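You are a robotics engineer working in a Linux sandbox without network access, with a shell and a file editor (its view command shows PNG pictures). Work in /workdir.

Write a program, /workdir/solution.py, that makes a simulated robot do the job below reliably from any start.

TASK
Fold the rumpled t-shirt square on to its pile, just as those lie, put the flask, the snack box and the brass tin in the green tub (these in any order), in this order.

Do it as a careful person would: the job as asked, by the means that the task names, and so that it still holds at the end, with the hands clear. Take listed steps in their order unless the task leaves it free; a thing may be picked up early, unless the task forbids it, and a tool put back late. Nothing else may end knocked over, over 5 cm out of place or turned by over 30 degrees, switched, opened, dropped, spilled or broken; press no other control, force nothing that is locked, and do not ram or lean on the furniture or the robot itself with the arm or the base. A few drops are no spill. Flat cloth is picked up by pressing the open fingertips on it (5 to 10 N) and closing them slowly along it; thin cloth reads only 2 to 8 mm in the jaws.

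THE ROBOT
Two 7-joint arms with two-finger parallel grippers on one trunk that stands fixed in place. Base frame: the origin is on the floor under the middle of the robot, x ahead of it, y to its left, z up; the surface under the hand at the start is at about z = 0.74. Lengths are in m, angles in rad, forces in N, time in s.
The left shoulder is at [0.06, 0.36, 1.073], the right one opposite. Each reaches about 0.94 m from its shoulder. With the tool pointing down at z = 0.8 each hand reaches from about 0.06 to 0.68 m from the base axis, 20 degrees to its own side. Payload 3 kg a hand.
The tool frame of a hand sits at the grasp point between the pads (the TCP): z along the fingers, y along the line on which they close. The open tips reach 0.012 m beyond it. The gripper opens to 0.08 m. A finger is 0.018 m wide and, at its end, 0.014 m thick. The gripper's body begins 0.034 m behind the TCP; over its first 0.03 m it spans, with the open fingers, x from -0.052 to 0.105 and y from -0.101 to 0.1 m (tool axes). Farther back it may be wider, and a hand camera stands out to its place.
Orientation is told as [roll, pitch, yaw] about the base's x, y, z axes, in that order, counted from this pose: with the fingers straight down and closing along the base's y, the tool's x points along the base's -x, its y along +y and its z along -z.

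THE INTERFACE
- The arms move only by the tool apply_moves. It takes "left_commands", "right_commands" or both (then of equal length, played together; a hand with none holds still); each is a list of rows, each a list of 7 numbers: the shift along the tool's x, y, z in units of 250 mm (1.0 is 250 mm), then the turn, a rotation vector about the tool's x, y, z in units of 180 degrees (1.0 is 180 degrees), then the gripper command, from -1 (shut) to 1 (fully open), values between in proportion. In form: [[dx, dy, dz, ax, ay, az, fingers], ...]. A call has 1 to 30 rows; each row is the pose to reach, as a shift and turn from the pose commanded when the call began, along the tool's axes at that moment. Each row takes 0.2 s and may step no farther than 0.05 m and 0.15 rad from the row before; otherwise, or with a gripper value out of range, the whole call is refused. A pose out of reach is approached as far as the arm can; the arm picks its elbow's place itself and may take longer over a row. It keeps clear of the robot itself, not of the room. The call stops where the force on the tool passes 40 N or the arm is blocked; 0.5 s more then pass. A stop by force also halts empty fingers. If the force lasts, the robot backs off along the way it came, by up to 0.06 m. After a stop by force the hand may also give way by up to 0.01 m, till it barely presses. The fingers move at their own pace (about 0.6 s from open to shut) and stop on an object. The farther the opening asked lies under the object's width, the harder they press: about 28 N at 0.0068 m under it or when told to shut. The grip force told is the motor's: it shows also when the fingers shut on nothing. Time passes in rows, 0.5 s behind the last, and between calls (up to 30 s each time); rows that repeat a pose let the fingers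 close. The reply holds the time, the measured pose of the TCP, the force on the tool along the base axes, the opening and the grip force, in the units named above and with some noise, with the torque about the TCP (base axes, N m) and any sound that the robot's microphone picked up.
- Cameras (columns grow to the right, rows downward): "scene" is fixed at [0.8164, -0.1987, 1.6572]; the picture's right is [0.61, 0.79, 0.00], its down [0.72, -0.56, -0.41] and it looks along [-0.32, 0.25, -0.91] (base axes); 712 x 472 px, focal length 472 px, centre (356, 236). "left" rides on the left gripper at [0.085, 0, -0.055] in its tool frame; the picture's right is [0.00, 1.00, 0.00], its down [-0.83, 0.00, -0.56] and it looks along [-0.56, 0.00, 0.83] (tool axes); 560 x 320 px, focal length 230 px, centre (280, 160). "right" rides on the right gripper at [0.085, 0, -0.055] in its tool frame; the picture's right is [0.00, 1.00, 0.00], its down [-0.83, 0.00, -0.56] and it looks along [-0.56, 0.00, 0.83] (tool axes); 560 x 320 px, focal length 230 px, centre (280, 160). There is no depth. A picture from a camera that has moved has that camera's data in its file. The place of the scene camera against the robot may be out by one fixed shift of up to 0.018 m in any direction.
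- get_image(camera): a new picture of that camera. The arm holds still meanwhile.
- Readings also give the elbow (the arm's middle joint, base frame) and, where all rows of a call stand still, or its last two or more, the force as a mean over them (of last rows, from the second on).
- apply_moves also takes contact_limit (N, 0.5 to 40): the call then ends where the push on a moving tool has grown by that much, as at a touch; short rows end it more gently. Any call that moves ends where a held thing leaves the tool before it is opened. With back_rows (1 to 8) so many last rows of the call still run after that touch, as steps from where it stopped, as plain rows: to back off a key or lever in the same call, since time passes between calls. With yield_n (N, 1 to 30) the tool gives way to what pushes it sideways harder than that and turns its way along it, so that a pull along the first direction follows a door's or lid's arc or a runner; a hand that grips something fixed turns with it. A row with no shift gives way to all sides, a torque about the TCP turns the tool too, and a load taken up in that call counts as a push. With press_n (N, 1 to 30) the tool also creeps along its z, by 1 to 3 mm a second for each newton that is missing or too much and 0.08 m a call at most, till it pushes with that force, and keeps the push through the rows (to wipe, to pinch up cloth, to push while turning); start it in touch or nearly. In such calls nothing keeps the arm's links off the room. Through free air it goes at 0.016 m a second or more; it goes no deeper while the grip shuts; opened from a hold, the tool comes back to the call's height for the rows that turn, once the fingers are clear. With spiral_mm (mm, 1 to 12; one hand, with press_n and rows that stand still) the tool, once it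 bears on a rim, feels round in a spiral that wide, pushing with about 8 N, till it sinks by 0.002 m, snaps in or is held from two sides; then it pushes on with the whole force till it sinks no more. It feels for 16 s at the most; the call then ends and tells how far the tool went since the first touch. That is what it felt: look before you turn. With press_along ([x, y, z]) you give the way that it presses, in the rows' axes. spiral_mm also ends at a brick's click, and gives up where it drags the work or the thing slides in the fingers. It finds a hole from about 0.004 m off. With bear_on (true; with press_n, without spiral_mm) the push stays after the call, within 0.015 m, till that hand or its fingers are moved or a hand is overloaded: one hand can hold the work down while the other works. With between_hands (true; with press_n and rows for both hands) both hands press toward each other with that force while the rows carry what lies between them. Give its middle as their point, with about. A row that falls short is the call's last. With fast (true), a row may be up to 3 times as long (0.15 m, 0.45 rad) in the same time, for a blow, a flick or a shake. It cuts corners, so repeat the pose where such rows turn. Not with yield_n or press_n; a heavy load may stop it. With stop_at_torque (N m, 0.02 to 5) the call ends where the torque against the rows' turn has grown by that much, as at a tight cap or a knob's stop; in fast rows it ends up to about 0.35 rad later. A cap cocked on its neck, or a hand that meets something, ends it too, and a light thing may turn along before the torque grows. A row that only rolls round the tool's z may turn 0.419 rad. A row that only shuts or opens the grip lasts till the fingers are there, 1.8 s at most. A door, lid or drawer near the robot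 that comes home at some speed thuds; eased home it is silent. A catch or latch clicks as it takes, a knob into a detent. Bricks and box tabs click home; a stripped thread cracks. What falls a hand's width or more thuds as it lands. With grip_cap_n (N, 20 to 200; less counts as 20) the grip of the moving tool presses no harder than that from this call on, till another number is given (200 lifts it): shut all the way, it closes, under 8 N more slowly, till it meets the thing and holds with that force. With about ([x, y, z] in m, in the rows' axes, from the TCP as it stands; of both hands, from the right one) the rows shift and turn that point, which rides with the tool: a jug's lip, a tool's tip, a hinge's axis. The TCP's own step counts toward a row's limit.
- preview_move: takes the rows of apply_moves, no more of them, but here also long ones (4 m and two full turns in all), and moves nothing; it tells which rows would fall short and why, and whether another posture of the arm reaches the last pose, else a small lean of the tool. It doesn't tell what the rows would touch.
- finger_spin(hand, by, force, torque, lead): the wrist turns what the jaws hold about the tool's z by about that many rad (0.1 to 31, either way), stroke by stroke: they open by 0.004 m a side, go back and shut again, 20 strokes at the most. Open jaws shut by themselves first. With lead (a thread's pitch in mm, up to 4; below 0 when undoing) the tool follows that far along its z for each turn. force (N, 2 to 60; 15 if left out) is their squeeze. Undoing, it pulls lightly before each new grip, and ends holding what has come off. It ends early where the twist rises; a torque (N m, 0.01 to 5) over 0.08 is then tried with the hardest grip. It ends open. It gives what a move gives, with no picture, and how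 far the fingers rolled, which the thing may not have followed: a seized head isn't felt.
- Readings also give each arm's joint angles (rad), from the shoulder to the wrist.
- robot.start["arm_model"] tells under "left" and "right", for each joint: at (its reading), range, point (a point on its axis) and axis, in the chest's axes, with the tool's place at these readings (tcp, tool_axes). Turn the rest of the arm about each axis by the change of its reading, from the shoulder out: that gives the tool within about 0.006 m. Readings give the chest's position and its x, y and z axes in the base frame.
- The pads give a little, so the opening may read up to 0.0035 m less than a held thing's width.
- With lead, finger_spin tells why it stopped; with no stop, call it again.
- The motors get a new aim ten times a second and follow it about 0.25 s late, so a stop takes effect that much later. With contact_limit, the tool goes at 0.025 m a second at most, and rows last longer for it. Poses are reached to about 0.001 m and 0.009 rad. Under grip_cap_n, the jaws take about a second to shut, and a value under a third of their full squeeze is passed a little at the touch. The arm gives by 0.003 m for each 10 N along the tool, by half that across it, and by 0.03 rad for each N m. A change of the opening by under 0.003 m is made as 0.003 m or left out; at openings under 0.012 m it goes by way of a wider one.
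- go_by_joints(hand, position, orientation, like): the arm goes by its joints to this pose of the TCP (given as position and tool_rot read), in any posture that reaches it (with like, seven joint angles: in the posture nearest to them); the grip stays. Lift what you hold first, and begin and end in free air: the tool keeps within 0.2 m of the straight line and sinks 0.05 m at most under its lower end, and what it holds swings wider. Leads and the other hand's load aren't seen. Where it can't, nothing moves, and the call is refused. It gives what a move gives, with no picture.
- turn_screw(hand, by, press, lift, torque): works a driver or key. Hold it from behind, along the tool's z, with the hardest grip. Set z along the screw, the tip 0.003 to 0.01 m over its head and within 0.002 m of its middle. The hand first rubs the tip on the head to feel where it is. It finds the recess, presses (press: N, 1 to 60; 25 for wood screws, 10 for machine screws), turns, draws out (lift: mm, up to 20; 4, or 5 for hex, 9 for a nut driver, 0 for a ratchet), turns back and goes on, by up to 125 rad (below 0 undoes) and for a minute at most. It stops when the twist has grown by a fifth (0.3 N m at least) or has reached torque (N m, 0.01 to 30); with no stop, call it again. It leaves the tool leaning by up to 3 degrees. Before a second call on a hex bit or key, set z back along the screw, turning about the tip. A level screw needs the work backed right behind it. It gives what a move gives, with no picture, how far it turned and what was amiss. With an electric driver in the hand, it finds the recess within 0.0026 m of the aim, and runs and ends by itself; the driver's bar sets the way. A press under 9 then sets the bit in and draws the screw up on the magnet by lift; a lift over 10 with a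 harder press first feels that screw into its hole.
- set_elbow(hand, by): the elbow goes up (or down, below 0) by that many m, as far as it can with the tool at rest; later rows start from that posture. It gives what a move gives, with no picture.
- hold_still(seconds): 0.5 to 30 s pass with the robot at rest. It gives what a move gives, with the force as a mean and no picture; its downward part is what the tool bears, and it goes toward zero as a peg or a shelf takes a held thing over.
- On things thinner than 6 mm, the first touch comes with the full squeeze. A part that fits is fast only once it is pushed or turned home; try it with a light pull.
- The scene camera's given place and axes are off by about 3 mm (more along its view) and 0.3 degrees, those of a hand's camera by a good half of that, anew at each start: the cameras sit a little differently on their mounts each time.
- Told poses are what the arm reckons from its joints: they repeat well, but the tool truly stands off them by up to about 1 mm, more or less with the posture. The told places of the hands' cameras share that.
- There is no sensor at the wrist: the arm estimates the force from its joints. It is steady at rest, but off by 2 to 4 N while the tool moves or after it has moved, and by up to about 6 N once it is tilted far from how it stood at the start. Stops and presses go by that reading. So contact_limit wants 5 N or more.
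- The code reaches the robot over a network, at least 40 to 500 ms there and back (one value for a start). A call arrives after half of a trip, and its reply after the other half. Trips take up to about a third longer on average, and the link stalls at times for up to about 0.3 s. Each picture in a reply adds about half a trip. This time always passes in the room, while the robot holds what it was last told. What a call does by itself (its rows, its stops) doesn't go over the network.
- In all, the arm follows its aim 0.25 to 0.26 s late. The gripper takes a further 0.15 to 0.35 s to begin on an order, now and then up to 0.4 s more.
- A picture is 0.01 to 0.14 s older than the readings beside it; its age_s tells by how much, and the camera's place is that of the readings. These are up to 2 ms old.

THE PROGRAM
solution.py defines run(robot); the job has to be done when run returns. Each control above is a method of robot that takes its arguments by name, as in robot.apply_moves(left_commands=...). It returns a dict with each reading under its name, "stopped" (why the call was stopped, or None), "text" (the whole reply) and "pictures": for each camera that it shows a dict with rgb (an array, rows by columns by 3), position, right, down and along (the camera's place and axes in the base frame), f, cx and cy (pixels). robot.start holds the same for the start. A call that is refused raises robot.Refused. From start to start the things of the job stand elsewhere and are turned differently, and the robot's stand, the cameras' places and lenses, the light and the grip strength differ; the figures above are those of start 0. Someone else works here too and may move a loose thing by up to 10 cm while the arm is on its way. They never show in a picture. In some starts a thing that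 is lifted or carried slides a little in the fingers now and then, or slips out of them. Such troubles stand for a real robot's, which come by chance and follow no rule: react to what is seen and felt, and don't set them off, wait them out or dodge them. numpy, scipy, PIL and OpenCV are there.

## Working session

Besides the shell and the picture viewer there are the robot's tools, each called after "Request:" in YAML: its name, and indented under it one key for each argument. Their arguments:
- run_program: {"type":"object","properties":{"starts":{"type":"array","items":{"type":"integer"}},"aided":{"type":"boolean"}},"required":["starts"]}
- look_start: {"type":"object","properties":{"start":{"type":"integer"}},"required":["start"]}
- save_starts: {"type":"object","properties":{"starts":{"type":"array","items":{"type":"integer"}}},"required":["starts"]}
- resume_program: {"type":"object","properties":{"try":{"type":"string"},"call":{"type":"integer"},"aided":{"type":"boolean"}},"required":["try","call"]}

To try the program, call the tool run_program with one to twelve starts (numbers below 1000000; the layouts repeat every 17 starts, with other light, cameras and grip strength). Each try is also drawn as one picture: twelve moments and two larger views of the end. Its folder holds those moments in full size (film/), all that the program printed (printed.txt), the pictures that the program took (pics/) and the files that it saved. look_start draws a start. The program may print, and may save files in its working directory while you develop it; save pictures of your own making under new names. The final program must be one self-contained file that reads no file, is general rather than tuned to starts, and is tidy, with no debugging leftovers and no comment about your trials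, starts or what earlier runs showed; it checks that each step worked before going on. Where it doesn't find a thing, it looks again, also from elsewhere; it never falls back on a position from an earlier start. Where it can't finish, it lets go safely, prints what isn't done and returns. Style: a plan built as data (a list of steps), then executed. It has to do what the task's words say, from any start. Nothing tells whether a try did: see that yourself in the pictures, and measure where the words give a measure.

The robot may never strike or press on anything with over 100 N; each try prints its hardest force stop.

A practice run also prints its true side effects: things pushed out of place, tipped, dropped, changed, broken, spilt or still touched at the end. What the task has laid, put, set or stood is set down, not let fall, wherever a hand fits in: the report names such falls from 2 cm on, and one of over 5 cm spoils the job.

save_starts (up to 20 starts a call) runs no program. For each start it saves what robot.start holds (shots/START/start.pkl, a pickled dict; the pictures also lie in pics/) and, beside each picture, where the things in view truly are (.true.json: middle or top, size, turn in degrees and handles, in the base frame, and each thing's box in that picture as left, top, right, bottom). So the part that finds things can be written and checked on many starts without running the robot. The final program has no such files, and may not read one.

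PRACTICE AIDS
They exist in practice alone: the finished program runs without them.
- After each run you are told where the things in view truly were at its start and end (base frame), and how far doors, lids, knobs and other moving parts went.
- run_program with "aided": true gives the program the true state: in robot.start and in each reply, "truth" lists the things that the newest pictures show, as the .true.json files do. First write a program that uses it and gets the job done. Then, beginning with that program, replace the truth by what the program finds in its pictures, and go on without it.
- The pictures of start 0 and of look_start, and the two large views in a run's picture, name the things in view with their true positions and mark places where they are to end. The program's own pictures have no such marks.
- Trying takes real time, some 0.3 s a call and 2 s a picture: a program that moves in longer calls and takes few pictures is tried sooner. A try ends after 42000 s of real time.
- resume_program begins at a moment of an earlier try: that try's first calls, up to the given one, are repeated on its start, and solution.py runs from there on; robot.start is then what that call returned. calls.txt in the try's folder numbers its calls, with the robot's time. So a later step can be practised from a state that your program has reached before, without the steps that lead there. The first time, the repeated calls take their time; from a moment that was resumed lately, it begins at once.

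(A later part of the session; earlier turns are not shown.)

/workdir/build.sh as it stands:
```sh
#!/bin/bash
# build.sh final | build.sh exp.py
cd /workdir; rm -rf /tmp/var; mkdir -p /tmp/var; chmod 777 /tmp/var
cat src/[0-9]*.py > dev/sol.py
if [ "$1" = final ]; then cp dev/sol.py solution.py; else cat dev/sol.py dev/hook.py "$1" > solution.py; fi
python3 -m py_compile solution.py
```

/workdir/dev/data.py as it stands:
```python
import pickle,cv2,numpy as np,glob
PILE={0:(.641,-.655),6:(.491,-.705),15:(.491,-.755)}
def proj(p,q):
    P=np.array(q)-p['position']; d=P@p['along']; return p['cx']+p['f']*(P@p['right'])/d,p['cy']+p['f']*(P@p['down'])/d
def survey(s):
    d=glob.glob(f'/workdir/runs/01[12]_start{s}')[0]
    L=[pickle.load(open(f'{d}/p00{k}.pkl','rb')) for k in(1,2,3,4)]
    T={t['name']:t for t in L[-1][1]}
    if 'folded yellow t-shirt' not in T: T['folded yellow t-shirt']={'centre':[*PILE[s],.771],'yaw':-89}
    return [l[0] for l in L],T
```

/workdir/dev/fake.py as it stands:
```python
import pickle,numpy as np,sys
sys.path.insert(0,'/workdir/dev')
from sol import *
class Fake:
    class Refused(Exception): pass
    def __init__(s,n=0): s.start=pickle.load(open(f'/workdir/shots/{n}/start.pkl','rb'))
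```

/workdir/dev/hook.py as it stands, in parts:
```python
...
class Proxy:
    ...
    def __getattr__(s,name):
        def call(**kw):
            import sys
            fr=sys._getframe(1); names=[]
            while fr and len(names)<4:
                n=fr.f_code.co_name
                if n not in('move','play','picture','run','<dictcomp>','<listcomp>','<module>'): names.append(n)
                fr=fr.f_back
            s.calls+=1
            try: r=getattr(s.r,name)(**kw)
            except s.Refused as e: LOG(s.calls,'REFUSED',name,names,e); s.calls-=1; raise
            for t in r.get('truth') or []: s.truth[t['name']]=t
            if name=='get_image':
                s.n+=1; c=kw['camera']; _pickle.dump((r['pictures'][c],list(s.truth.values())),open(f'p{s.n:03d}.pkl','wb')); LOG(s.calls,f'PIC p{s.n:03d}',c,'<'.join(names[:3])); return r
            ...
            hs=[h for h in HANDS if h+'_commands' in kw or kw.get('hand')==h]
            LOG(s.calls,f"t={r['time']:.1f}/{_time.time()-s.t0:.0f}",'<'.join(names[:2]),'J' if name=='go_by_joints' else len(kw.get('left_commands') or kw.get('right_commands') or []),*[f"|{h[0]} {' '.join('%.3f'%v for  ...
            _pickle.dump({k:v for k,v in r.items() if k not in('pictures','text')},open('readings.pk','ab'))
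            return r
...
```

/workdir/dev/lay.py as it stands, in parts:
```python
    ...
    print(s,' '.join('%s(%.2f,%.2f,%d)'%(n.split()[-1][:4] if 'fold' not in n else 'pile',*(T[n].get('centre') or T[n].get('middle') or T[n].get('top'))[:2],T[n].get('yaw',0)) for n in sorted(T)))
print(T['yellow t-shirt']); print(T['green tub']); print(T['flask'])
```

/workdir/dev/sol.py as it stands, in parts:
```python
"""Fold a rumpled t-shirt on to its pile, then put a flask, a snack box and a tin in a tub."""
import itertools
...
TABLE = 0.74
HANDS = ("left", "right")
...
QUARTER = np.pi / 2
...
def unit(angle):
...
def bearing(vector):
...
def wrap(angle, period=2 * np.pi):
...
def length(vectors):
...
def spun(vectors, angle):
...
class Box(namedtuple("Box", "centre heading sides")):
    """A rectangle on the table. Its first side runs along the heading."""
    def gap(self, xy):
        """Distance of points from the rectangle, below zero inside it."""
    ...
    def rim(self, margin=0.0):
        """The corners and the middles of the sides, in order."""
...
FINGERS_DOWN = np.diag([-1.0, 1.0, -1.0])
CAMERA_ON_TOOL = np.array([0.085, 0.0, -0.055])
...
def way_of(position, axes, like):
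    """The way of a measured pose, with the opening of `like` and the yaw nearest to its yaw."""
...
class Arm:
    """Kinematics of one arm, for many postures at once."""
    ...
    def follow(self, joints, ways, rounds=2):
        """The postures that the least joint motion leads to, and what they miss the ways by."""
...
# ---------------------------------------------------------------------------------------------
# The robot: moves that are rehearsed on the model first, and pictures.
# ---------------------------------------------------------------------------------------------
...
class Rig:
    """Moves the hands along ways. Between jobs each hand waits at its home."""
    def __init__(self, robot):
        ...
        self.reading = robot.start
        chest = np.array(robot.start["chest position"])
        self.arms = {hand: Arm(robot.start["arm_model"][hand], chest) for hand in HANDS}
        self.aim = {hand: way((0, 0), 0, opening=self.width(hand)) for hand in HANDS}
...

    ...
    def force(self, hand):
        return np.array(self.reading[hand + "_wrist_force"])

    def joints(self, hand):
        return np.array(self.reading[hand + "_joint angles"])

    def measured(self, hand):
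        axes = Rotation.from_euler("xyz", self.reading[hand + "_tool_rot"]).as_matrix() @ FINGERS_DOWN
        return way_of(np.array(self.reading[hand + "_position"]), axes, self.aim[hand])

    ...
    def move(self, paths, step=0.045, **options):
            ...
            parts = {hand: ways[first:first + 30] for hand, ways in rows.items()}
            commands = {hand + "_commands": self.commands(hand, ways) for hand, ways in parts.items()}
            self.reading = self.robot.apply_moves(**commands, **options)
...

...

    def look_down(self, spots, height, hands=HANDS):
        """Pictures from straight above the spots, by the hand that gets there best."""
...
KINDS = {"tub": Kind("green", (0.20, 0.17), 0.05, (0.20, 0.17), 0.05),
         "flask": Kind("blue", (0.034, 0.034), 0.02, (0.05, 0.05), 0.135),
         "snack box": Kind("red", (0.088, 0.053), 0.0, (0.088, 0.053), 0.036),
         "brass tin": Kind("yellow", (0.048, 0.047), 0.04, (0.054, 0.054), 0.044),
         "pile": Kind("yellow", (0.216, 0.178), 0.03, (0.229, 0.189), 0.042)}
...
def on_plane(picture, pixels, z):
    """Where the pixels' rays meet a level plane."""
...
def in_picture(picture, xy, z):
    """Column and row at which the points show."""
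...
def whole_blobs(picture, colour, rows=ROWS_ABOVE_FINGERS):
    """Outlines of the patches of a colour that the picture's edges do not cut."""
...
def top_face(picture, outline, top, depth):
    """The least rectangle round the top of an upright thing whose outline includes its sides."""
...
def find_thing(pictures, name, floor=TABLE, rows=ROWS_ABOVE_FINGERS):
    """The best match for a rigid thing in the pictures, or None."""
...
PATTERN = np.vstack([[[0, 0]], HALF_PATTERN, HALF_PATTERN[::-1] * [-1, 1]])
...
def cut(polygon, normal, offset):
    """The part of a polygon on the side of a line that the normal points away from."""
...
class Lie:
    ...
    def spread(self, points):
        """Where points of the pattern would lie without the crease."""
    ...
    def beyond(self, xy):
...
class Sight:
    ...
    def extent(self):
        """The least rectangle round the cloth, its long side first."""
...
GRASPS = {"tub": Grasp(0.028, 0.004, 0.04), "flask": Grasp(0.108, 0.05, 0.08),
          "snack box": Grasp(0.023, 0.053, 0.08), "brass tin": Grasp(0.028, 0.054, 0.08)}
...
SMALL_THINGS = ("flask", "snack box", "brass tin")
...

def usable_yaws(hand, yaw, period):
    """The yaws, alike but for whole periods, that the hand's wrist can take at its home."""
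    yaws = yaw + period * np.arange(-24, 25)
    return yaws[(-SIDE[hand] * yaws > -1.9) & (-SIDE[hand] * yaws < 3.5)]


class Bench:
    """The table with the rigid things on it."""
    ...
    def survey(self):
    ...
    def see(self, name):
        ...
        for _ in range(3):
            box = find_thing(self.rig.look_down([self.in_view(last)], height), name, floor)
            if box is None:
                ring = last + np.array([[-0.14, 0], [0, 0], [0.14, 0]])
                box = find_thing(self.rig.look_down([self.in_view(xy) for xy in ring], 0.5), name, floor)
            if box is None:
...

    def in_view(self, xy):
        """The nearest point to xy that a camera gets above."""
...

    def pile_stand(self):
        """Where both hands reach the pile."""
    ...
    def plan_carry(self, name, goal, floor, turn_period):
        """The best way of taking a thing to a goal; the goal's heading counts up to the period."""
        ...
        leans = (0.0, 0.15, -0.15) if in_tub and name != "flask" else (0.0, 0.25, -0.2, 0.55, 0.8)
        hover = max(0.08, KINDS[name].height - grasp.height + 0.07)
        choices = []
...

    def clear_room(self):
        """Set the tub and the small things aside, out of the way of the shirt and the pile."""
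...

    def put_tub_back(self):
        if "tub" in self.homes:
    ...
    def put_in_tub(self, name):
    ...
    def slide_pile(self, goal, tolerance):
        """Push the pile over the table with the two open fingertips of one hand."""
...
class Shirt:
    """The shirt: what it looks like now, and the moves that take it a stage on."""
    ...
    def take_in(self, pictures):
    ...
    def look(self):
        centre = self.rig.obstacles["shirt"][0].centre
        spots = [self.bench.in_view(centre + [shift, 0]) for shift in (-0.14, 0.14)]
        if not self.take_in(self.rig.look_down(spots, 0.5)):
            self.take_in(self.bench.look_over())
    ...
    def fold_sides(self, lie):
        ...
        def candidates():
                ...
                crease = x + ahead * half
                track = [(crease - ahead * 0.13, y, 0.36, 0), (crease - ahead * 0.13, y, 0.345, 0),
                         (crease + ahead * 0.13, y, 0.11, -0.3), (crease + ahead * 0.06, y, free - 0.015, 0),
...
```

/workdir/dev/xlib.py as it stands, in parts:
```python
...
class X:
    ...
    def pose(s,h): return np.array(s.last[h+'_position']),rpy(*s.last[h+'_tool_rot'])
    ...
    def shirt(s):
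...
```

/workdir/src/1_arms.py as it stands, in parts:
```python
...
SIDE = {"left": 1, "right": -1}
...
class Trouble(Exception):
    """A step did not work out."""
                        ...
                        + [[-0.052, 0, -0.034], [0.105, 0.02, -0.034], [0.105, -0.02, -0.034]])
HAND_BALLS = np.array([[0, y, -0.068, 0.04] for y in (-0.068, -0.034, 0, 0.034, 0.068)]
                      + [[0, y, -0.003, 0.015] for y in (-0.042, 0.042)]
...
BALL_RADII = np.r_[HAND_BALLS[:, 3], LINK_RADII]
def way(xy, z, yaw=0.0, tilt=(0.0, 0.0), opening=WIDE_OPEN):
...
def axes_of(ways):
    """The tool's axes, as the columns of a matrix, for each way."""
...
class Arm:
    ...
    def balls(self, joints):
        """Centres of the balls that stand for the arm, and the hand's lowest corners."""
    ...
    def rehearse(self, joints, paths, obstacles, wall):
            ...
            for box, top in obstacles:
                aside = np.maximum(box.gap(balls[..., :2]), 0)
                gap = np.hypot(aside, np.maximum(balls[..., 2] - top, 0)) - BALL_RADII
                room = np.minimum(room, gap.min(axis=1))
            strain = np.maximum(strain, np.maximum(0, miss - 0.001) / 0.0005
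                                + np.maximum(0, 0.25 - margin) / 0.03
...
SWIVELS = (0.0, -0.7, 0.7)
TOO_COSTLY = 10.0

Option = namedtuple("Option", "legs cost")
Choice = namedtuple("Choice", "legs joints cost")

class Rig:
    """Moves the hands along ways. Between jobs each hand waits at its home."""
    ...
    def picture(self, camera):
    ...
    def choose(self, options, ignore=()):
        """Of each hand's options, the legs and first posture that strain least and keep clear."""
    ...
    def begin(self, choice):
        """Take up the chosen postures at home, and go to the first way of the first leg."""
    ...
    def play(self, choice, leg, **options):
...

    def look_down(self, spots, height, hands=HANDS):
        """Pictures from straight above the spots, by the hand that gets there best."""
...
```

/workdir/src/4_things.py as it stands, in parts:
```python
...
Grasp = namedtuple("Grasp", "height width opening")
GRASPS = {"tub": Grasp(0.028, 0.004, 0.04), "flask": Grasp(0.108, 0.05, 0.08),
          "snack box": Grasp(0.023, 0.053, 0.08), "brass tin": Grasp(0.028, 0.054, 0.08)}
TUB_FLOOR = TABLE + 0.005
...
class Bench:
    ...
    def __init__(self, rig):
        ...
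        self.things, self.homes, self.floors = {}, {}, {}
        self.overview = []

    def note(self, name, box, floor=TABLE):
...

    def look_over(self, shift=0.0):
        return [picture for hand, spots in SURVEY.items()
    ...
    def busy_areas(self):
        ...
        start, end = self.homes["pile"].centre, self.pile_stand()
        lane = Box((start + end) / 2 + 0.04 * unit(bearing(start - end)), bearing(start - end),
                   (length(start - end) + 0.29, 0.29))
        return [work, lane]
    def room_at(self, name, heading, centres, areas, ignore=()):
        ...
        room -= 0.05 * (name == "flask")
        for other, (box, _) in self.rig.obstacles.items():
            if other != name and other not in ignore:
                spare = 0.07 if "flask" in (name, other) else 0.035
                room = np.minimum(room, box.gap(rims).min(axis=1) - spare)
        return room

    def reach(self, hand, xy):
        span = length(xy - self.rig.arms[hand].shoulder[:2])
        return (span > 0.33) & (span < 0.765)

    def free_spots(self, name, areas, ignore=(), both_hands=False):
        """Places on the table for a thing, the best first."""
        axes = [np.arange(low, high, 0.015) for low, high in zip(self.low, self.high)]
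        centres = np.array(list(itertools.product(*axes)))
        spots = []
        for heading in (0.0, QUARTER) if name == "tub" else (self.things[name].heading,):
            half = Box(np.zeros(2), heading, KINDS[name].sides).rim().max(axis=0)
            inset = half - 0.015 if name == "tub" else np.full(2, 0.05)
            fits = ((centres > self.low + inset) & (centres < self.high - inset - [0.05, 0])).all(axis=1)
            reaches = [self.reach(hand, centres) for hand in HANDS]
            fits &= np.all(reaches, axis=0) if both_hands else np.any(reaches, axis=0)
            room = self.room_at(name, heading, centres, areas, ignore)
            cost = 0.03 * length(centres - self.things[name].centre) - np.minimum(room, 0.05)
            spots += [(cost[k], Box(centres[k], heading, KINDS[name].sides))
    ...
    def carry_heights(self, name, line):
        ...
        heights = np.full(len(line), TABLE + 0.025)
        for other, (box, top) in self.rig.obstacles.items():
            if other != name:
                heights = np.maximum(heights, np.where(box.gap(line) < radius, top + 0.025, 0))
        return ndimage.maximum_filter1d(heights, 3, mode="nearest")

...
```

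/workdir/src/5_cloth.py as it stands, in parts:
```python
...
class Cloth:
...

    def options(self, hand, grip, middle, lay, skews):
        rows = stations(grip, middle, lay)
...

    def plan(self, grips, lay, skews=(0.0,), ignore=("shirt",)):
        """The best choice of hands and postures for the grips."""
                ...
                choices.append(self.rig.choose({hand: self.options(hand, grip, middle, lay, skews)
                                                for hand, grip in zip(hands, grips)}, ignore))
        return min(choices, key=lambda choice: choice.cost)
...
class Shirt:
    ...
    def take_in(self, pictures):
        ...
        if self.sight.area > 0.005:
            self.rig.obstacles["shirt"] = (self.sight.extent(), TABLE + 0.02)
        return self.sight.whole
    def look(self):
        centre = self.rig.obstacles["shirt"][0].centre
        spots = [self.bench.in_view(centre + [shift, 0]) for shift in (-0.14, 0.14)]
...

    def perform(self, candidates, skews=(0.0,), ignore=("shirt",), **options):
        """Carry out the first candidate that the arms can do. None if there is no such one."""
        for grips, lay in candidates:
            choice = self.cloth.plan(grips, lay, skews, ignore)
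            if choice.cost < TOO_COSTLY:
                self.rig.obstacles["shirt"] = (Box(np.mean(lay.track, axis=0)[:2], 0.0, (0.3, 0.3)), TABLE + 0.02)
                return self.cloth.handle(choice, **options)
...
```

```bash
cd /workdir && sed -i 's/(crease - ahead \* 0.13, y, 0.36, 0), (crease - ahead \* 0.13, y, 0.345, 0)/(crease - ahead * 0.19, y, 0.36, 0), (crease - ahead * 0.19, y, 0.345, 0)/' src/5_cloth.py && cat > dev/kin.py <<'E'
"""kinematic stand-in for the robot, to catch errors offline"""
import pickle,numpy as np,sys,cv2,time
sys.path.insert(0,'/workdir/dev')
import sol
from sol import *
from data import survey
RGB={'tub':(30,110,40),'flask':(30,60,170),'snack box':(190,60,40),'brass tin':(190,140,30),'pile':(190,140,20)}
class Kin:
    class Refused(Exception): pass
    def __init__(s,n):
        s.start=pickle.load(open(f'/workdir/shots/{n}/start.pkl','rb')); s.t=0
        T=survey(n)[1]; c=lambda k:np.array(T[k]['centre'][:2]); h=lambda k:np.radians(T[k]['yaw'])+QUARTER
        s.th={k:Box(c(m),h(m),KINDS[k].patch) for k,m in {'tub':'green tub','flask':'flask','snack box':'snack box','brass tin':'brass tin','pile':'folded yellow t-shirt'}.items()}
        p=s.th['pile'].centre; s.low=np.array([p[0]-.245,p[1]+1.055-1.4]); s.high=s.low+[.72,1.4]
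        hc=c('yellow t-shirt'); s.cloth=[hc+np.array([[.1,.07],[0,.11],[-.1,.06],[-.16,-.02],[-.08,-.05],[.03,-.11],[.1,-.08]])]
        s.arms={k:Arm(s.start['arm_model'][k],np.array(s.start['chest position'])) for k in HANDS}
        s.q={k:np.array(s.start[k+'_joint angles']) for k in HANDS}; s.w={k:.08 for k in HANDS}; s.held={k:None for k in HANDS}; s.script=[]
        s.pose={k:(np.array(s.start[k+'_position']),Rotation.from_euler('xyz',s.start[k+'_tool_rot']).as_matrix()@FINGERS_DOWN) for k in HANDS}
    def reply(s):
        r={'stopped':None,'text':'','time':s.t}
        for k in HANDS:
            p,R=s.pose[k]; r[k+'_position']=list(p); r[k+'_tool_rot']=list(Rotation.from_matrix(R@FINGERS_DOWN).as_euler('xyz')); r[k+'_width']=s.w[k]; r[k+'_joint angles']=list(s.q[k]); r[k+'_wrist_force']=[0,0,max(0,.757-p[2])*3300]
        return r
    def apply_moves(s,**kw):
        for k in HANDS:
            rows=kw.get(k+'_commands')
            if not rows: continue
            p0,R0=s.pose[k]; assert len(rows)<=30
            for r in np.array(rows):
                p=p0+R0@r[:3]*.25; R=R0@Rotation.from_rotvec(r[3:6]*np.pi).as_matrix(); pp,PR=s.pose[k]
                assert length(p-pp)<=.05 and Rotation.from_matrix(PR.T@R).magnitude()<=.15,(length(p-pp),Rotation.from_matrix(PR.T@R).magnitude())
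                s.pose[k]=(p,R); q,miss=s.arms[k].follow(s.q[k][None],way_of(p,R,np.zeros(7))[None],3); s.q[k]=q[0]
                if miss[0]>.004: print('  MISS',k,p.round(3),miss.round(3))
                w=(r[6]+1)*.04; h=s.held[k]
                if h in s.th:
                    a=wrap(bearing(R[:2,1])-bearing(PR[:2,1])); b=s.th[h]; s.th[h]=Box(p[:2]+spun(b.centre-pp[:2],a),b.heading+a,b.sides)
                if w<.001 and not h:
                    s.held[k]='cloth'; s.w[k]=.003
                    for n in SMALL_THINGS+('tub',):
                        if (abs(s.th[n].gap(p[:2]))<.012 if n=='tub' else length(s.th[n].centre-p[:2])<.012): s.held[k]=n; s.w[k]=GRASPS[n].width; break
                elif w>.001:
                    s.w[k]=w; s.held[k]=None
                    if h=='cloth' and 'cloth' not in s.held.values() and s.script: s.cloth=s.script.pop(0)
                b=s.th['pile']
                if w>.07 and p[2]<.775 and b.gap(p[:2])<.012 and b.gap(p[:2])<b.gap(pp[:2]): s.th['pile']=b._replace(centre=b.centre+p[:2]-pp[:2])
        s.t+=.5+.2*len(kw.get('left_commands') or kw.get('right_commands')); return s.reply()
    def go_by_joints(s,hand,position,orientation,like):
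        s.q[hand]=np.array(like); s.pose[hand]=(np.array(position),Rotation.from_euler('xyz',orientation).as_matrix()@FINGERS_DOWN); s.t+=5; return s.reply()
    def get_image(s,camera):
        p,R=s.pose[camera]; pic=dict(position=p+R@CAMERA_ON_TOOL,right=R@[0,1,0],down=R@[-.8285,0,-.56],along=R@[-.56,0,.8285],f=230,cx=280,cy=160)
        im=np.full((320,560,3),(120,110,100),np.uint8)
        def poly(xy,z,col,z2=None):
            P=np.stack(in_picture(pic,xy,z),1)
            if z2: P=cv2.convexHull(np.vstack([P,np.stack(in_picture(pic,xy,z2),1)]).astype(np.float32))[:,0]
            if np.abs(P).max()<5000: cv2.fillPoly(im,[np.int32(P*16)],col,shift=4)
        v,u=np.indices((320,560)); xy=on_plane(pic,np.c_[u.ravel(),v.ravel()],TABLE); im[((xy>s.low)&(xy<s.high)).all(1).reshape(320,560)]=(80,110,135)
        for c in s.cloth:
            if len(c)>2: poly(c,TABLE+.003,(190,140,20))
        for n in('pile','tub')+SMALL_THINGS[::-1]:
            K=KINDS[n]; b=s.th[n]; xy=b.rim() if n not in('flask','brass tin') else b.centre+unit(np.arange(16)*np.pi/8).T*K.patch[0]/2
            poly(xy,TABLE+K.height,RGB[n],TABLE+K.height-K.coloured)
        pic['rgb']=im; return {'pictures':{camera:pic}}
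def polys(lie):
    o=lie.spread(PATTERN); f=cut(o,-lie.normal,-lie.offset); return [cut(o,lie.normal,lie.offset),f-2*lie.beyond(f)[:,None]*lie.normal]
_b=Rig.begin
def b(self,c):
    import inspect; n=[f.function for f in inspect.stack()[1:4]]
    if n[0]!='look_down' or c.cost>3: print('   ',n[1] if n[1]!='perform' else n[2],'%.1f'%c.cost,{h[0]:l[1][-1][:6].round(2).tolist() for h,l in c.legs.items()} if VERB and n[0]!='look_down' else '')
    _b(self,c)
Rig.begin=b; VERB=False
E
cat > dev/k_things.py <<'E'
from kin import *
import kin,io,contextlib
for n in map(int,sys.argv[1:]):
    r=Kin(n); t=time.time(); rig=Rig(r); bench=Bench(rig); sh=Shirt(rig,bench); home=dict(r.th); o=io.StringIO()
    with contextlib.redirect_stdout(o):
      try:
        bench.survey(); sh.take_in(bench.overview); bench.clear_room(); print('PARKED',{k[-3:]:b.centre.round(2).tolist() for k,b in r.th.items() if k!='pile'})
        r.cloth=[]; del rig.obstacles['shirt']
        bench.slide_pile(bench.pile_stand(),.025); bench.slide_pile(bench.homes['pile'].centre,.015); bench.put_tub_back()
        for k in('snack box','brass tin','flask'): bench.put_in_tub(k)
      except Trouble as e: print('TROUBLE',e)
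    print(n,' '.join(o.getvalue().replace('bring','').replace('clear_room','p').replace('put_tub_back','p').split()),'t=%.0f cpu %.0f'%(r.t,time.time()-t))
E
./build.sh final; cd dev; (timeout 570 python3 k_things.py 0 1 2 3 4 5 6 7 8 > /tmp/a.txt 2>&1 & timeout 570 python3 k_things.py 9 10 11 12 13 14 15 16 > /tmp/b.txt 2>&1; wait); cat /tmp/a.txt /tmp/b.txt
```

```text
0 look_over 3.9 see 97.8 TROUBLE no safe way for the arms t=26 cpu 1
1 look_over 3.9 see 4.8 0.6 0.0 0.0 0.0 0.0 0.0 0.0 0.0 4.6 see 73.0 TROUBLE no safe way for the arms t=236 cpu 8
2 look_over 3.9 2.4 1.2 1.2 1.2 1.2 1.2 1.2 1.2 see 7.5 2.0 see 117.0 TROUBLE no safe way for the arms t=223 cpu 7
3 look_over 3.9 3.7 0.8 0.8 0.8 0.8 0.8 0.8 0.8 TROUBLE the snack box did not get to its place t=166 cpu 7
4 look_over 3.9 see 29.4 TROUBLE no safe way for the arms t=26 cpu 1
5 look_over 3.9 MISS right [ 0.746 -0.5 1.155] [0.006] MISS right [ 0.746 -0.5 1.155] [0.005] 0.8 0.0 0.0 0.0 0.0 0.0 0.0 0.0 TROUBLE the snack box did not get to its place t=179 cpu 5
6 look_over 3.9 1.7 0.0 0.0 0.0 0.0 0.0 0.0 0.0 TROUBLE the snack box did not get to its place t=183 cpu 5
7 look_over 3.9 0.0 see 80.0 TROUBLE no safe way for the arms t=70 cpu 3
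8 look_over 3.9 0.0 see 99.6 TROUBLE no safe way for the arms t=65 cpu 2
9 look_over 3.9 0.0 2.1 2.1 2.1 2.1 2.1 2.1 2.1 TROUBLE the snack box did not get to its place t=190 cpu 6
10 look_over 3.9 0.0 0.0 0.0 0.0 0.0 0.0 0.0 TROUBLE the flask did not get to its place t=158 cpu 70
11 look_over 3.9 0.0 1.1 0.6 0.0 see 107.9 TROUBLE no safe way for the arms t=191 cpu 4
12 look_over 3.9 1.8 0.0 0.0 0.0 0.0 see 54.1 TROUBLE no safe way for the arms t=144 cpu 3
13 look_over 3.9 0.1 0.8 0.8 0.8 0.8 0.8 0.8 0.8 TROUBLE the snack box did not get to its place t=166 cpu 4
14 look_over 3.9 1.7 0.0 0.0 0.0 0.0 0.0 0.0 0.0 0.0 PARKED {'tub': [0.82, -0.44], 'ask': [0.36, -0.9], 'box': [0.45, 0.37], 'tin': [0.73, 0.37]} <module> 0.0 <module> 0.0 0.0 0.4 0.4 1.1 0.0 t=510 cpu 10
15 look_over 3.9 0.0 see 25.5 TROUBLE no safe way for the arms t=70 cpu 2
16 look_over 3.9 0.0 0.5 0.4 0.4 0.4 0.4 0.4 0.3 TROUBLE the snack box did not get to its place t=207 cpu 8
```

```bash
cd /workdir && python3 - <<'E'
p='src/1_arms.py'; s=open(p).read()
i=s.index("    def look_down(")
s=s[:i]+'''    def look_down(self, spots, height, hands=HANDS, period=np.pi):
        """Pictures of the spots from above, by the hand that gets there best."""
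        choices = []
        for hand in hands:
            out = np.array(spots) - self.arms[hand].shoulder[:2]
            span = length(out)[:, None]
            options = []
            for yaw, ring in itertools.product(usable_yaws(hand, 0.0, period), VIEWING_RINGS):
                aside = out / span * (span - np.clip(span, *ring))
                ways = np.array([way(xy - shift, TABLE + height, yaw, shift / height - 0.43 * unit(yaw))
                                 for xy, shift in zip(spots, aside)])
                ways[:, :3] -= axes_of(ways) @ CAMERA_ON_TOOL
                options.append(Option([pose[None] for pose in ways],
                                      abs(yaw - self.aim[hand][3]) / 4 + 6 * length(aside).max() / height))
            choices.append(self.choose({hand: options}))
        choice = min(choices, key=lambda option: option.cost)
        hand, = choice.legs
        self.begin(choice)
        pictures = [self.picture(hand)]
        for leg in range(1, len(spots)):
            self.play(choice, leg)
            pictures.append(self.picture(hand))
        return pictures
'''
s=s.replace("TOO_COSTLY = 10.0\n","TOO_COSTLY = 10.0\nVIEWING_RINGS = ((0.25, 0.95), (0.33, 0.8), (0.41, 0.69), (0.48, 0.58))\n")
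s=s.replace('''class Rig:''','''def usable_yaws(hand, yaw, period):
    """The yaws, alike but for whole periods, that the hand's wrist can take at its home."""
    yaws = yaw + period * np.arange(-24, 25)
    return yaws[(-SIDE[hand] * yaws > -1.9) & (-SIDE[hand] * yaws < 3.5)]


class Rig:''')
open(p,'w').write(s)
p='src/4_things.py'; s=open(p).read()
i=s.index("def usable_yaws"); j=s.index("class Bench")
s=s[:i]+s[j:]
i=s.index("    def in_view"); j=s.index("    def pile_stand")
s=s[:i]+s[j:]
s=s.replace("self.rig.look_down([self.in_view(last)], height)","self.rig.look_down([last], height, period=QUARTER)")
s=s.replace("self.rig.look_down([self.in_view(xy) for xy in ring], 0.5)","self.rig.look_down(ring, 0.5)")
s=s.replace("hover = max(0.08, KINDS[name].height - grasp.height + 0.07)","hover = KINDS[name].height - grasp.height + 0.095")
open(p,'w').write(s)
p='src/5_cloth.py'; s=open(p).read()
s=s.replace('''        spots = [self.bench.in_view(centre + [shift, 0]) for shift in (-0.14, 0.14)]
        if not self.take_in(self.rig.look_down(spots, 0.5)):''','''        if not self.take_in(self.rig.look_down(centre + np.array([[-0.14, 0], [0.14, 0]]), 0.5)):''')
open(p,'w').write(s)
E
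cat > dev/both.sh <<'E'
#!/bin/bash
cd /workdir; cat src/[0-9]*.py > dev/sol.py; cd dev; export OMP_NUM_THREADS=1 OPENBLAS_NUM_THREADS=1
(timeout 570 python3 -u $1 0 1 2 3 4 5 6 7 8 > /tmp/a.txt 2>&1 & timeout 570 python3 -u $1 9 10 11 12 13 14 15 16 > /tmp/b.txt 2>&1; wait); cat /tmp/a.txt /tmp/b.txt | cut -c1-${2:-330}
E
chmod +x dev/both.sh; dev/both.sh k_things.py
```

```text
0 0.0 0.0 0.0 0.0 0.0 0.0 0.0 TROUBLE the flask did not get to its place t=164 cpu 13
1 0.6 0.0 4.4 0.4 PARKED {'tub': [0.67, 0.36], 'ask': [0.45, -0.9], 'box': [0.45, 0.38], 'tin': [0.81, 0.31]} <module> 1.6 <module> 0.0 0.4 0.0 1.3 1.8 t=372 cpu 15
2 2.4 1.2 2.0 0.1 PARKED {'tub': [0.8, -0.44], 'ask': [0.31, -0.95], 'box': [0.74, -0.65], 'tin': [0.52, -0.93]} <module> 0.0 <module> 0.0 0.1 0.0 1.4 0.0 t=444 cpu 10
3 3.0 0.8 0.0 0.7 PARKED {'tub': [0.79, -0.56], 'ask': [0.35, -0.9], 'box': [0.4, 0.38], 'tin': [0.61, -0.89]} <module> 0.0 <module> 0.0 0.7 0.9 1.0 0.0 t=413 cpu 10
4 0.0 TROUBLE no safe way to carry the snack box t=67 cpu 7
5 0.8 0.0 0.0 2.2 PARKED {'tub': [0.8, -0.45], 'ask': [0.71, 0.42], 'box': [0.74, -0.67], 'tin': [0.64, -0.85]} <module> 0.0 <module> 0.0 2.2 0.0 0.0 0.0 0.0 0.0 0.0 0.0 TROUBLE the snack box did not get to its place t=426 cpu 11
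6 1.7 0.0 2.0 0.4 PARKED {'tub': [0.79, -0.58], 'ask': [0.31, -0.99], 'box': [0.51, -0.97], 'tin': [0.82, -0.36]} <module> 0.0 <module> 0.0 0.4 0.3 0.9 0.0 t=440 cpu 9
7 0.0 2.0 0.0 0.1 PARKED {'tub': [0.78, -0.46], 'ask': [0.73, -0.73], 'box': [0.32, -0.97], 'tin': [0.48, -0.99]} <module> 0.0 <module> 0.0 0.1 3.5 0.6 0.0 t=453 cpu 10
8 0.0 2.4 0.3 0.0 PARKED {'tub': [0.78, -0.45], 'ask': [0.71, -0.72], 'box': [0.26, 0.37], 'tin': [0.6, -0.89]} <module> 0.0 <module> 0.0 0.0 2.4 2.0 1.5 0.0 t=421 cpu 10
9 0.0 2.1 2.6 0.1 PARKED {'tub': [0.76, -0.67], 'ask': [0.82, -0.44], 'box': [0.32, -1.02], 'tin': [0.31, -0.36]} <module> 0.0 <module> 0.0 0.1 0.0 0.3 2.4 1.8 0.0 t=462 cpu 12
10 3.0 0.6 2.6 0.2 PARKED {'tub': [0.79, -0.57], 'ask': [0.36, -0.94], 'box': [0.55, -0.94], 'tin': [0.83, -0.37]} <module> 0.0 <module> 0.0 0.2 0.3 1.2 0.0 t=443 cpu 10
11 0.0 1.1 0.8 0.0 PARKED {'tub': [0.48, -0.97], 'ask': [0.8, -0.52], 'box': [0.41, -0.75], 'tin': [0.81, -0.39]} <module> 3.2 <module> 0.0 0.0 0.6 1.2 0.0 t=431 cpu 10
12 1.8 0.0 0.8 0.2 PARKED {'tub': [0.81, -0.48], 'ask': [0.31, -0.99], 'box': [0.73, -0.71], 'tin': [0.5, -0.97]} <module> 0.0 <module> 0.0 0.2 3.3 2.2 1.2 t=441 cpu 11
13 0.1 0.8 0.0 1.9 PARKED {'tub': [0.81, -0.48], 'ask': [0.3, -0.9], 'box': [0.52, -0.9], 'tin': [0.69, 0.37]} <module> 0.0 <module> 0.0 3.1 0.8 0.8 0.8 0.8 0.8 0.8 0.8 TROUBLE the snack box did not get to its place t=410 cpu 11
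14 1.7 0.0 0.0 0.0 PARKED {'tub': [0.82, -0.44], 'ask': [0.36, -0.9], 'box': [0.45, 0.37], 'tin': [0.73, 0.38]} <module> 0.0 <module> 0.0 0.0 0.4 0.9 0.0 t=400 cpu 10
15 0.0 4.8 0.8 0.1 PARKED {'tub': [0.82, -0.44], 'ask': [0.75, -0.68], 'box': [0.31, -0.95], 'tin': [0.46, -1.01]} <module> 0.0 <module> 0.0 0.1 0.4 0.9 0.0 t=438 cpu 10
16 0.0 0.5 0.9 0.4 PARKED {'tub': [0.59, 0.41], 'ask': [0.81, 0.38], 'box': [0.8, -0.4], 'tin': [0.41, 0.37]} <module> 0.2 <module> 0.0 0.4 0.3 1.3 0.0 t=360 cpu 17
```

```bash
cd /workdir/dev && cat > /tmp/dbg.py <<'E'
import sys; sys.path.insert(0,'/workdir/dev')
from kin import *
import kin; kin.VERB=True
a=Bench.aim_again
def aa(s,name,hand,legs):
    r=a(s,name,hand,legs)
    if not r:
        p=s.rig.picture(hand); cv2.imwrite('/workdir/view/a.png',p['rgb'][...,::-1]); print('AIM FAIL',name,find_thing([p],name,s.floors[name]),s.rig.robot.th[name],[top_face(p,o,s.floors[name]+KINDS[name].height,0) for o in whole_blobs(p,KINDS[name].colour,320)]); raise Trouble('x')
    return r
Bench.aim_again=aa
pc=Bench.plan_carry
def pcc(s,name,goal,*a):
    c=pc(s,name,goal,*a)
    if c.cost>5: print('   plan',name,s.things[name].centre.round(2),goal.centre.round(2),round(c.cost,1))
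    return c
Bench.plan_carry=pcc
exec(open('/workdir/dev/k_things.py').read().replace("' '.join(o.getvalue()","' '.join('\\n'.join(o.getvalue().split('\\n')[-12:])"))
E
python3 /tmp/dbg.py 0 4 5 | cut -c1-1500
```

```text
0 0.0 {'l': [0.54, 0.17, 0.85, 0.79, -0.0, -0.0]} 0.0 {'l': [0.51, 0.25, 0.85, 0.79, -0.0, -0.0]} 0.0 {'l': [0.51, 0.25, 0.85, 0.79, -0.0, -0.0]} 0.0 {'l': [0.51, 0.24, 0.85, 0.79, -0.0, -0.0]} 0.0 {'l': [0.51, 0.25, 0.85, 0.79, -0.0, -0.0]} 0.0 {'l': [0.51, 0.25, 0.85, 0.79, -0.0, -0.0]} 0.0 {'l': [0.51, 0.25, 0.85, 0.79, -0.0, -0.0]} TROUBLE the flask did not get to its place t=164 cpu 13
4 plan snack box [ 0.53 -0. ] [ 0.57 -0.79] 11.6 plan snack box [ 0.53 -0. ] [ 0.51 -0.61] 11.6 plan snack box [ 0.53 -0. ] [0.51 0.17] 11.6 plan snack box [ 0.53 -0. ] [0.51 0.11] 11.6 plan snack box [ 0.53 -0. ] [0.51 0.02] 11.6 plan snack box [ 0.53 -0. ] [0.56 0.22] 11.6 plan snack box [ 0.53 -0. ] [ 0.51 -0.04] 11.6 plan snack box [ 0.53 -0. ] [0.57 0.16] 12.0 plan snack box [ 0.53 -0. ] [0.56 0.07] 11.6 plan snack box [ 0.53 -0. ] [ 0.72 -0.02] 11.6 TROUBLE no safe way to carry the snack box t=67 cpu 11
5 plan snack box [ 0.5 -0.26] [0.51 0.27] 23.3 0.0 {'r': [0.5, -0.26, 0.76, -0.58, -0.0, 0.0]} plan snack box [ 0.5 -0.26] [0.51 0.27] 23.3 0.0 {'r': [0.5, -0.26, 0.76, -0.58, -0.0, 0.0]} plan snack box [ 0.5 -0.27] [0.51 0.27] 23.4 0.0 {'r': [0.5, -0.27, 0.76, -0.58, -0.0, 0.0]} plan snack box [ 0.5 -0.27] [0.51 0.27] 23.4 0.0 {'r': [0.5, -0.27, 0.76, -0.58, -0.0, 0.0]} plan snack box [ 0.5 -0.27] [0.51 0.27] 23.3 0.0 {'r': [0.5, -0.27, 0.76, -0.58, -0.0, 0.0]} TROUBLE the snack box did not get to its place t=426 cpu 12
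```

```bash
cd /workdir && python3 - <<'E'
p='src/1_arms.py'; s=open(p).read()
s=s.replace("HAND_BALLS = np.array([[0, y, -0.068, 0.04]","HAND_BALLS = np.array([[0, y, -0.074, 0.04]")
s=s.replace('''                aside = np.maximum(box.gap(balls[..., :2]), 0)
                gap = np.hypot(aside, np.maximum(balls[..., 2] - top, 0)) - BALL_RADII
                room = np.minimum(room, gap.min(axis=1))
''','''                for points, radii in ((balls, BALL_RADII), (corners, 0.0)):
                    aside = np.maximum(box.gap(points[..., :2]), 0)
                    gap = np.hypot(aside, np.maximum(points[..., 2] - top, 0)) - radii
                    room = np.minimum(room, gap.min(axis=1))
''')
open(p,'w').write(s)
p='src/4_things.py'; s=open(p).read()
s=s.replace('"snack box": Grasp(0.023,','"snack box": Grasp(0.026,')
s=s.replace('''    def reach(self, hand, xy):
        span = length(xy - self.rig.arms[hand].shoulder[:2])
        return (span > 0.33) & (span < 0.765)

''','')
s=s.replace('''        centres = np.array(list(itertools.product(*axes)))
''','''        centres = np.array(list(itertools.product(*axes)))
        spans = np.array([length(centres - arm.shoulder[:2]) for arm in self.rig.arms.values()])
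        span = spans.max(axis=0) if both_hands else spans.min(axis=0)
        effort = 0.3 * span if both_hands else 0.03 * length(centres - self.things[name].centre)
''')
s=s.replace('''            reaches = [self.reach(hand, centres) for hand in HANDS]
            fits &= np.all(reaches, axis=0) if both_hands else np.any(reaches, axis=0)
''','''            fits &= (span > 0.33) & (span < 0.765)
''')
s=s.replace("cost = 0.03 * length(centres - self.things[name].centre) - np.minimum(room, 0.05)","cost = effort - np.minimum(room, 0.05)")
open(p,'w').write(s)
E
dev/both.sh k_things.py | sed 's/<module>/P/g; s/ //g'
```

```text
00.00.00.00.00.00.00.0TROUBLEtheflaskdidnotgettoitsplacet=185cpu13
10.60.04.40.4PARKED{'tub':[0.67,0.36],'ask':[0.45,-0.9],'box':[0.45,0.38],'tin':[0.81,0.31]}P1.6P0.00.40.01.31.8t=372cpu25
22.41.22.00.1PARKED{'tub':[0.8,-0.44],'ask':[0.31,-0.95],'box':[0.74,-0.65],'tin':[0.52,-0.93]}P0.0P0.00.10.00.70.0t=444cpu11
33.00.80.00.7PARKED{'tub':[0.79,-0.56],'ask':[0.35,-0.9],'box':[0.4,0.38],'tin':[0.61,-0.89]}P0.0P0.00.71.01.00.0t=413cpu13
40.0TROUBLEnosafewaytocarrythesnackboxt=67cpu12
50.80.00.02.2PARKED{'tub':[0.8,-0.45],'ask':[0.71,0.42],'box':[0.74,-0.67],'tin':[0.64,-0.85]}P0.0P0.02.20.00.20.20.30.1t=450cpu12
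61.70.02.00.4PARKED{'tub':[0.79,-0.58],'ask':[0.31,-0.99],'box':[0.51,-0.97],'tin':[0.82,-0.36]}P0.0P0.00.40.30.90.0t=440cpu10
70.02.00.00.1PARKED{'tub':[0.78,-0.46],'ask':[0.73,-0.73],'box':[0.32,-0.97],'tin':[0.48,-0.99]}P0.0P0.00.13.61.00.0t=453cpu11
80.01.61.10.0PARKED{'tub':[0.78,-0.45],'ask':[0.71,-0.72],'box':[0.4,0.37],'tin':[0.61,-0.88]}P0.0P0.00.01.31.00.0t=407cpu11
90.02.10.00.1PARKED{'tub':[0.76,-0.67],'ask':[0.82,-0.44],'box':[0.32,-1.02],'tin':[0.47,-1.0]}P1.6P0.00.14.91.20.0t=459cpu11
103.00.72.60.2PARKED{'tub':[0.79,-0.57],'ask':[0.36,-0.94],'box':[0.55,-0.94],'tin':[0.83,-0.37]}P0.0P0.00.20.31.20.0t=443cpu10
110.00.80.80.0PARKED{'tub':[0.48,-0.97],'ask':[0.8,-0.52],'box':[0.41,-0.75],'tin':[0.81,-0.39]}P3.2P0.00.00.20.10.0t=431cpu10
121.80.00.80.2PARKED{'tub':[0.81,-0.48],'ask':[0.31,-0.99],'box':[0.73,-0.71],'tin':[0.5,-0.97]}P0.0P0.00.23.42.21.2t=441cpu12
130.10.80.01.9PARKED{'tub':[0.81,-0.48],'ask':[0.3,-0.9],'box':[0.52,-0.9],'tin':[0.69,0.37]}P0.0P0.03.11.00.50.82.60.1t=441cpu14
141.70.00.00.0PARKED{'tub':[0.82,-0.44],'ask':[0.36,-0.9],'box':[0.45,0.37],'tin':[0.73,0.38]}P0.0P0.00.00.40.90.0t=400cpu15
150.05.00.80.1PARKED{'tub':[0.82,-0.44],'ask':[0.75,-0.68],'box':[0.31,-0.95],'tin':[0.46,-1.01]}P0.0P0.00.10.40.90.0t=438cpu12
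160.00.50.90.4PARKED{'tub':[0.59,0.41],'ask':[0.81,0.38],'box':[0.8,-0.4],'tin':[0.41,0.37]}P0.2P0.00.40.31.30.0t=360cpu18
```

```bash
cd /workdir && python3 - <<'E'
p='src/4_things.py'; s=open(p).read()
s=s.replace("(span < 0.765)","(span < 0.85)")
s=s.replace("cost = effort - np.minimum(room, 0.05)","cost = effort + 0.4 * np.maximum(0, span - 0.76) - np.minimum(room, 0.05)")
open(p,'w').write(s)
E
cat src/[0-9]*.py > dev/sol.py; python3 /tmp/dbg.py 0 4 | cut -c1-900; cat > /tmp/d2.py <<'E'
import sys; sys.path.insert(0,'/workdir/dev')
from kin import *
r=Kin(4); rig=Rig(r); b=Bench(rig); sh=Shirt(rig,b); b.survey(); sh.take_in(b.overview)
print({k:(v[0].centre.round(2),round(v[0].heading,2),np.round(v[0].sides,2)) for k,v in rig.obstacles.items()})
g=Box(np.array([.5,.1]),b.things['snack box'].heading,(.088,.053))
for k in list(rig.obstacles):
    o=rig.obstacles.pop(k); print(k,b.plan_carry('snack box',g,TABLE,QUARTER).cost); rig.obstacles[k]=o
E
python3 /tmp/d2.py
```

```text
0 2.0 {'r': [0.54, 0.17, 0.85, 3.4, 0.53, 0.14]} 0.0 {'r': [0.51, 0.03, 0.77, 1.68, 0.0, -0.0]} 0.0 {'l': [0.66, 0.2, 0.77, 1.12, -0.0, -0.0]} 0.4 {'r': [0.65, 0.09, 0.77, 0.35, -0.0, -0.0]} PARKED {'tub': [0.6, -0.93], 'ask': [0.9, -0.43], 'box': [0.51, -0.73], 'tin': [0.66, 0.33]} <module> 68.0 {'r': [0.72, -0.79, 0.76, -1.55, -0.01, 0.3]} TROUBLE no safe way for the arms t=189 cpu 6
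4 plan snack box [ 0.53 -0. ] [ 0.9 -0.38] 10.9 plan snack box [ 0.53 -0. ] [ 0.51 -0.71] 9.6 plan snack box [ 0.53 -0. ] [0.51 0.17] 9.6 plan snack box [ 0.53 -0. ] [0.51 0.02] 9.6 plan snack box [ 0.53 -0. ] [0.51 0.11] 9.6 plan snack box [ 0.53 -0. ] [ 0.51 -0.04] 9.6 plan snack box [ 0.53 -0. ] [0.56 0.22] 9.6 plan snack box [ 0.53 -0. ] [0.56 0.07] 9.6 plan snack box [ 0.53 -0. ] [0.57 0.16] 10.1 plan snack box [ 0.53 -0. ] [ 0.51 -0.34] 9.6 TROUBLE no safe way to carry the snack box t=67 cpu 8
{'tub': (array([0.72, 0.12]), np.float64(-0.38), array([0.2 , 0.17])), 'flask': (array([0.5 , 0.24]), np.float64(0.75), array([0.05, 0.05])), 'snack box': (array([ 0.53, -0.  ]), np.float64(1.16), array([0.09, 0.05])), 'brass tin': (array([0.9 , 0.08]), np.float64(1.13), array([0.05, 0.05])), 'pile': (array([ 0.69, -0.56]), np.float64(-0.02), array([0.23, 0.19])), 'shirt': (array([ 0.66, -0.16]), np.float64(2.7), array([0.26, 0.19]))}
tub 10.127454279045505
flask 10.127454279045505
snack box 10.127454279045505
brass tin 10.127454279045505
pile 10.127454279045505
shirt 0.0
```

```bash
cd /workdir && python3 - <<'E'
p='src/4_things.py'; s=open(p).read()
s=s.replace("span = spans.max(axis=0) if both_hands else spans.min(axis=0)","span = (spans.max(axis=0) if both_hands else spans.min(axis=0)) - 0.07 * (name == \"tub\")")
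s=s.replace("+ 0.04 * unit(bearing(start - end)), bearing(start - end),\n                   (length(start - end) + 0.29, 0.29))","+ 0.06 * unit(bearing(start - end)), bearing(start - end),\n                   (length(start - end) + 0.34, 0.29))")
s=s.replace("        self.overview = []\n","        self.overview, self.shirt = [], None\n")
s=s.replace('''    def look_over(self''','''    def all_but(self, *names):
        """The other things on the table, the shirt included, with the heights of their tops."""
        shapes = dict(self.rig.obstacles, **({"shirt": (self.shirt, TABLE + 0.075)} if self.shirt else {}))
        return [(name, *shape) for name, shape in shapes.items() if name not in names]

    def look_over(self''')
s=s.replace('''        for other, (box, _) in self.rig.obstacles.items():
            if other != name and other not in ignore:
                spare = 0.07 if "flask" in (name, other) else 0.035
                room = np.minimum(room, box.gap(rims).min(axis=1) - spare)
''','''        for other, box, _ in self.all_but(name, *ignore):
            spare = 0.07 if "flask" in (name, other) else 0.035
            room = np.minimum(room, box.gap(rims).min(axis=1) - spare)
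''')
s=s.replace('''        for other, (box, top) in self.rig.obstacles.items():
            if other != name:
                heights = np.maximum(heights, np.where(box.gap(line) < radius, top + 0.025, 0))
''','''        for _, box, top in self.all_but(name):
            heights = np.maximum(heights, np.where(box.gap(line) < radius, top + 0.025, 0))
''')
open(p,'w').write(s)
p='src/5_cloth.py'; s=open(p).read()
s=s.replace(''', ignore=("shirt",)):''','):').replace(''', ignore=("shirt",), **options''',', **options').replace("grips)}, ignore))","grips)}))").replace("lay, skews, ignore)","lay, skews)")
s=s.replace('''self.rig.obstacles["shirt"] = (self.sight.extent(), TABLE + 0.02)''','self.bench.shirt = self.sight.extent()')
s=s.replace('''centre = self.rig.obstacles["shirt"][0].centre''','centre = self.bench.shirt.centre')
s=s.replace('''self.rig.obstacles["shirt"] = (Box(np.mean(lay.track, axis=0)[:2], 0.0, (0.3, 0.3)), TABLE + 0.02)''','self.bench.shirt = Box(np.mean(lay.track, axis=0)[:2], 0.0, (0.3, 0.3))')
open(p,'w').write(s)
E
sed -i "s/del rig.obstacles\['shirt'\]/bench.shirt=None/" dev/k_things.py; dev/both.sh k_things.py | sed 's/<module>/P/g; s/: //g; s/, /,/g'
```

```text
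0 0.8 0.0 0.0 0.1 PARKED {'tub'[0.91,-0.43],'ask'[0.51,-0.94],'box'[0.51,-0.77],'tin'[0.66,0.33]} P 65.1 TROUBLE no safe way for the arms t=188 cpu 7
1 0.6 0.0 3.1 0.4 PARKED {'tub'[0.67,0.36],'ask'[0.45,-0.9],'box'[0.67,0.37],'tin'[0.83,0.38]} P 1.6 P 0.0 0.4 0.0 1.0 1.9 t=364 cpu 12
2 0.8 3.3 4.3 0.1 PARKED {'tub'[0.8,-0.44],'ask'[0.77,-0.69],'box'[0.3,-0.95],'tin'[0.45,-0.95]} P 0.0 P 0.0 0.1 1.1 1.4 0.6 t=450 cpu 9
3 0.8 0.0 0.8 0.0 PARKED {'tub'[0.88,-0.49],'ask'[0.4,0.37],'box'[0.6,0.37],'tin'[0.76,0.37]} P 0.0 P 0.0 0.0 0.1 1.5 0.7 t=374 cpu 10
4 0.0 0.0 TROUBLE no safe way to carry the brass tin t=112 cpu 21
5 0.8 0.0 0.0 2.2 PARKED {'tub'[0.8,-0.45],'ask'[0.71,0.42],'box'[0.74,-0.67],'tin'[0.31,-0.85]} P 0.0 P 0.0 2.2 0.0 0.2 2.6 0.3 0.1 t=455 cpu 11
6 0.9 0.6 3.8 0.1 PARKED {'tub'[0.82,-0.42],'ask'[0.77,-0.72],'box'[0.31,-0.99],'tin'[0.68,-0.6]} P 0.0 P 0.0 0.1 0.3 1.7 0.6 t=442 cpu 10
7 0.0 2.4 2.0 0.1 PARKED {'tub'[0.78,-0.46],'ask'[0.73,-0.73],'box'[0.26,-1.0],'tin'[0.65,-0.89]} P 0.0 P 0.0 0.1 2.4 0.1 1.9 0.0 t=474 cpu 11
8 0.0 1.6 0.0 0.0 PARKED {'tub'[0.78,-0.45],'ask'[0.71,-0.72],'box'[0.4,0.37],'tin'[0.65,0.37]} P 0.0 P 0.0 0.0 1.3 1.3 0.0 t=384 cpu 10
9 0.0 2.1 0.6 0.4 PARKED {'tub'[0.82,-0.63],'ask'[0.8,-0.38],'box'[0.3,-1.05],'tin'[0.72,-0.82]} P 0.0 P 0.0 0.4 2.9 0.1 2.4 0.0 t=474 cpu 12
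10 3.0 2.3 2.6 0.4 PARKED {'tub'[0.86,-0.57],'ask'[0.36,-0.94],'box'[0.79,-0.78],'tin'[0.81,-0.35]} P 0.0 P 0.0 0.4 2.3 0.3 0.7 0.0 t=491 cpu 11
11 0.8 1.2 0.6 0.4 PARKED {'tub'[0.87,-0.6],'ask'[0.41,-0.99],'box'[0.87,-0.37],'tin'[0.41,-0.84]} P 1.6 P 0.0 0.4 3.0 0.9 0.0 t=452 cpu 10
12 2.0 0.0 1.4 0.2 PARKED {'tub'[0.82,-0.45],'ask'[0.77,-0.72],'box'[0.31,-0.99],'tin'[0.45,-0.99]} P 0.0 P 0.0 0.2 2.3 0.1 1.6 0.7 t=464 cpu 10
13 0.6 0.0 0.0 4.6 PARKED {'tub'[0.83,-0.45],'ask'[0.77,-0.72],'box'[0.66,0.37],'tin'[0.83,0.37]} P 0.0 P 0.0 0.0 0.2 0.3 1.6 0.8 0.1 t=426 cpu 13
14 1.9 0.0 0.0 0.6 PARKED {'tub'[0.85,-0.44],'ask'[0.83,-0.69],'box'[0.45,0.37],'tin'[0.73,0.38]} P 0.0 P 0.0 0.6 0.4 1.3 1.8 t=384 cpu 9
15 0.6 4.4 0.8 0.1 PARKED {'tub'[0.82,-0.44],'ask'[0.77,-0.7],'box'[0.71,-0.89],'tin'[0.31,-1.04]} P 0.0 P 0.0 0.1 TROUBLE no safe way to carry the snack box t=315 cpu 10
16 0.0 0.0 0.8 0.7 PARKED {'tub'[0.89,-0.45],'ask'[0.47,0.42],'box'[0.68,0.41],'tin'[0.85,0.42]} P 0.2 P 0.0 0.7 0.3 1.2 0.0 t=372 cpu 10
```

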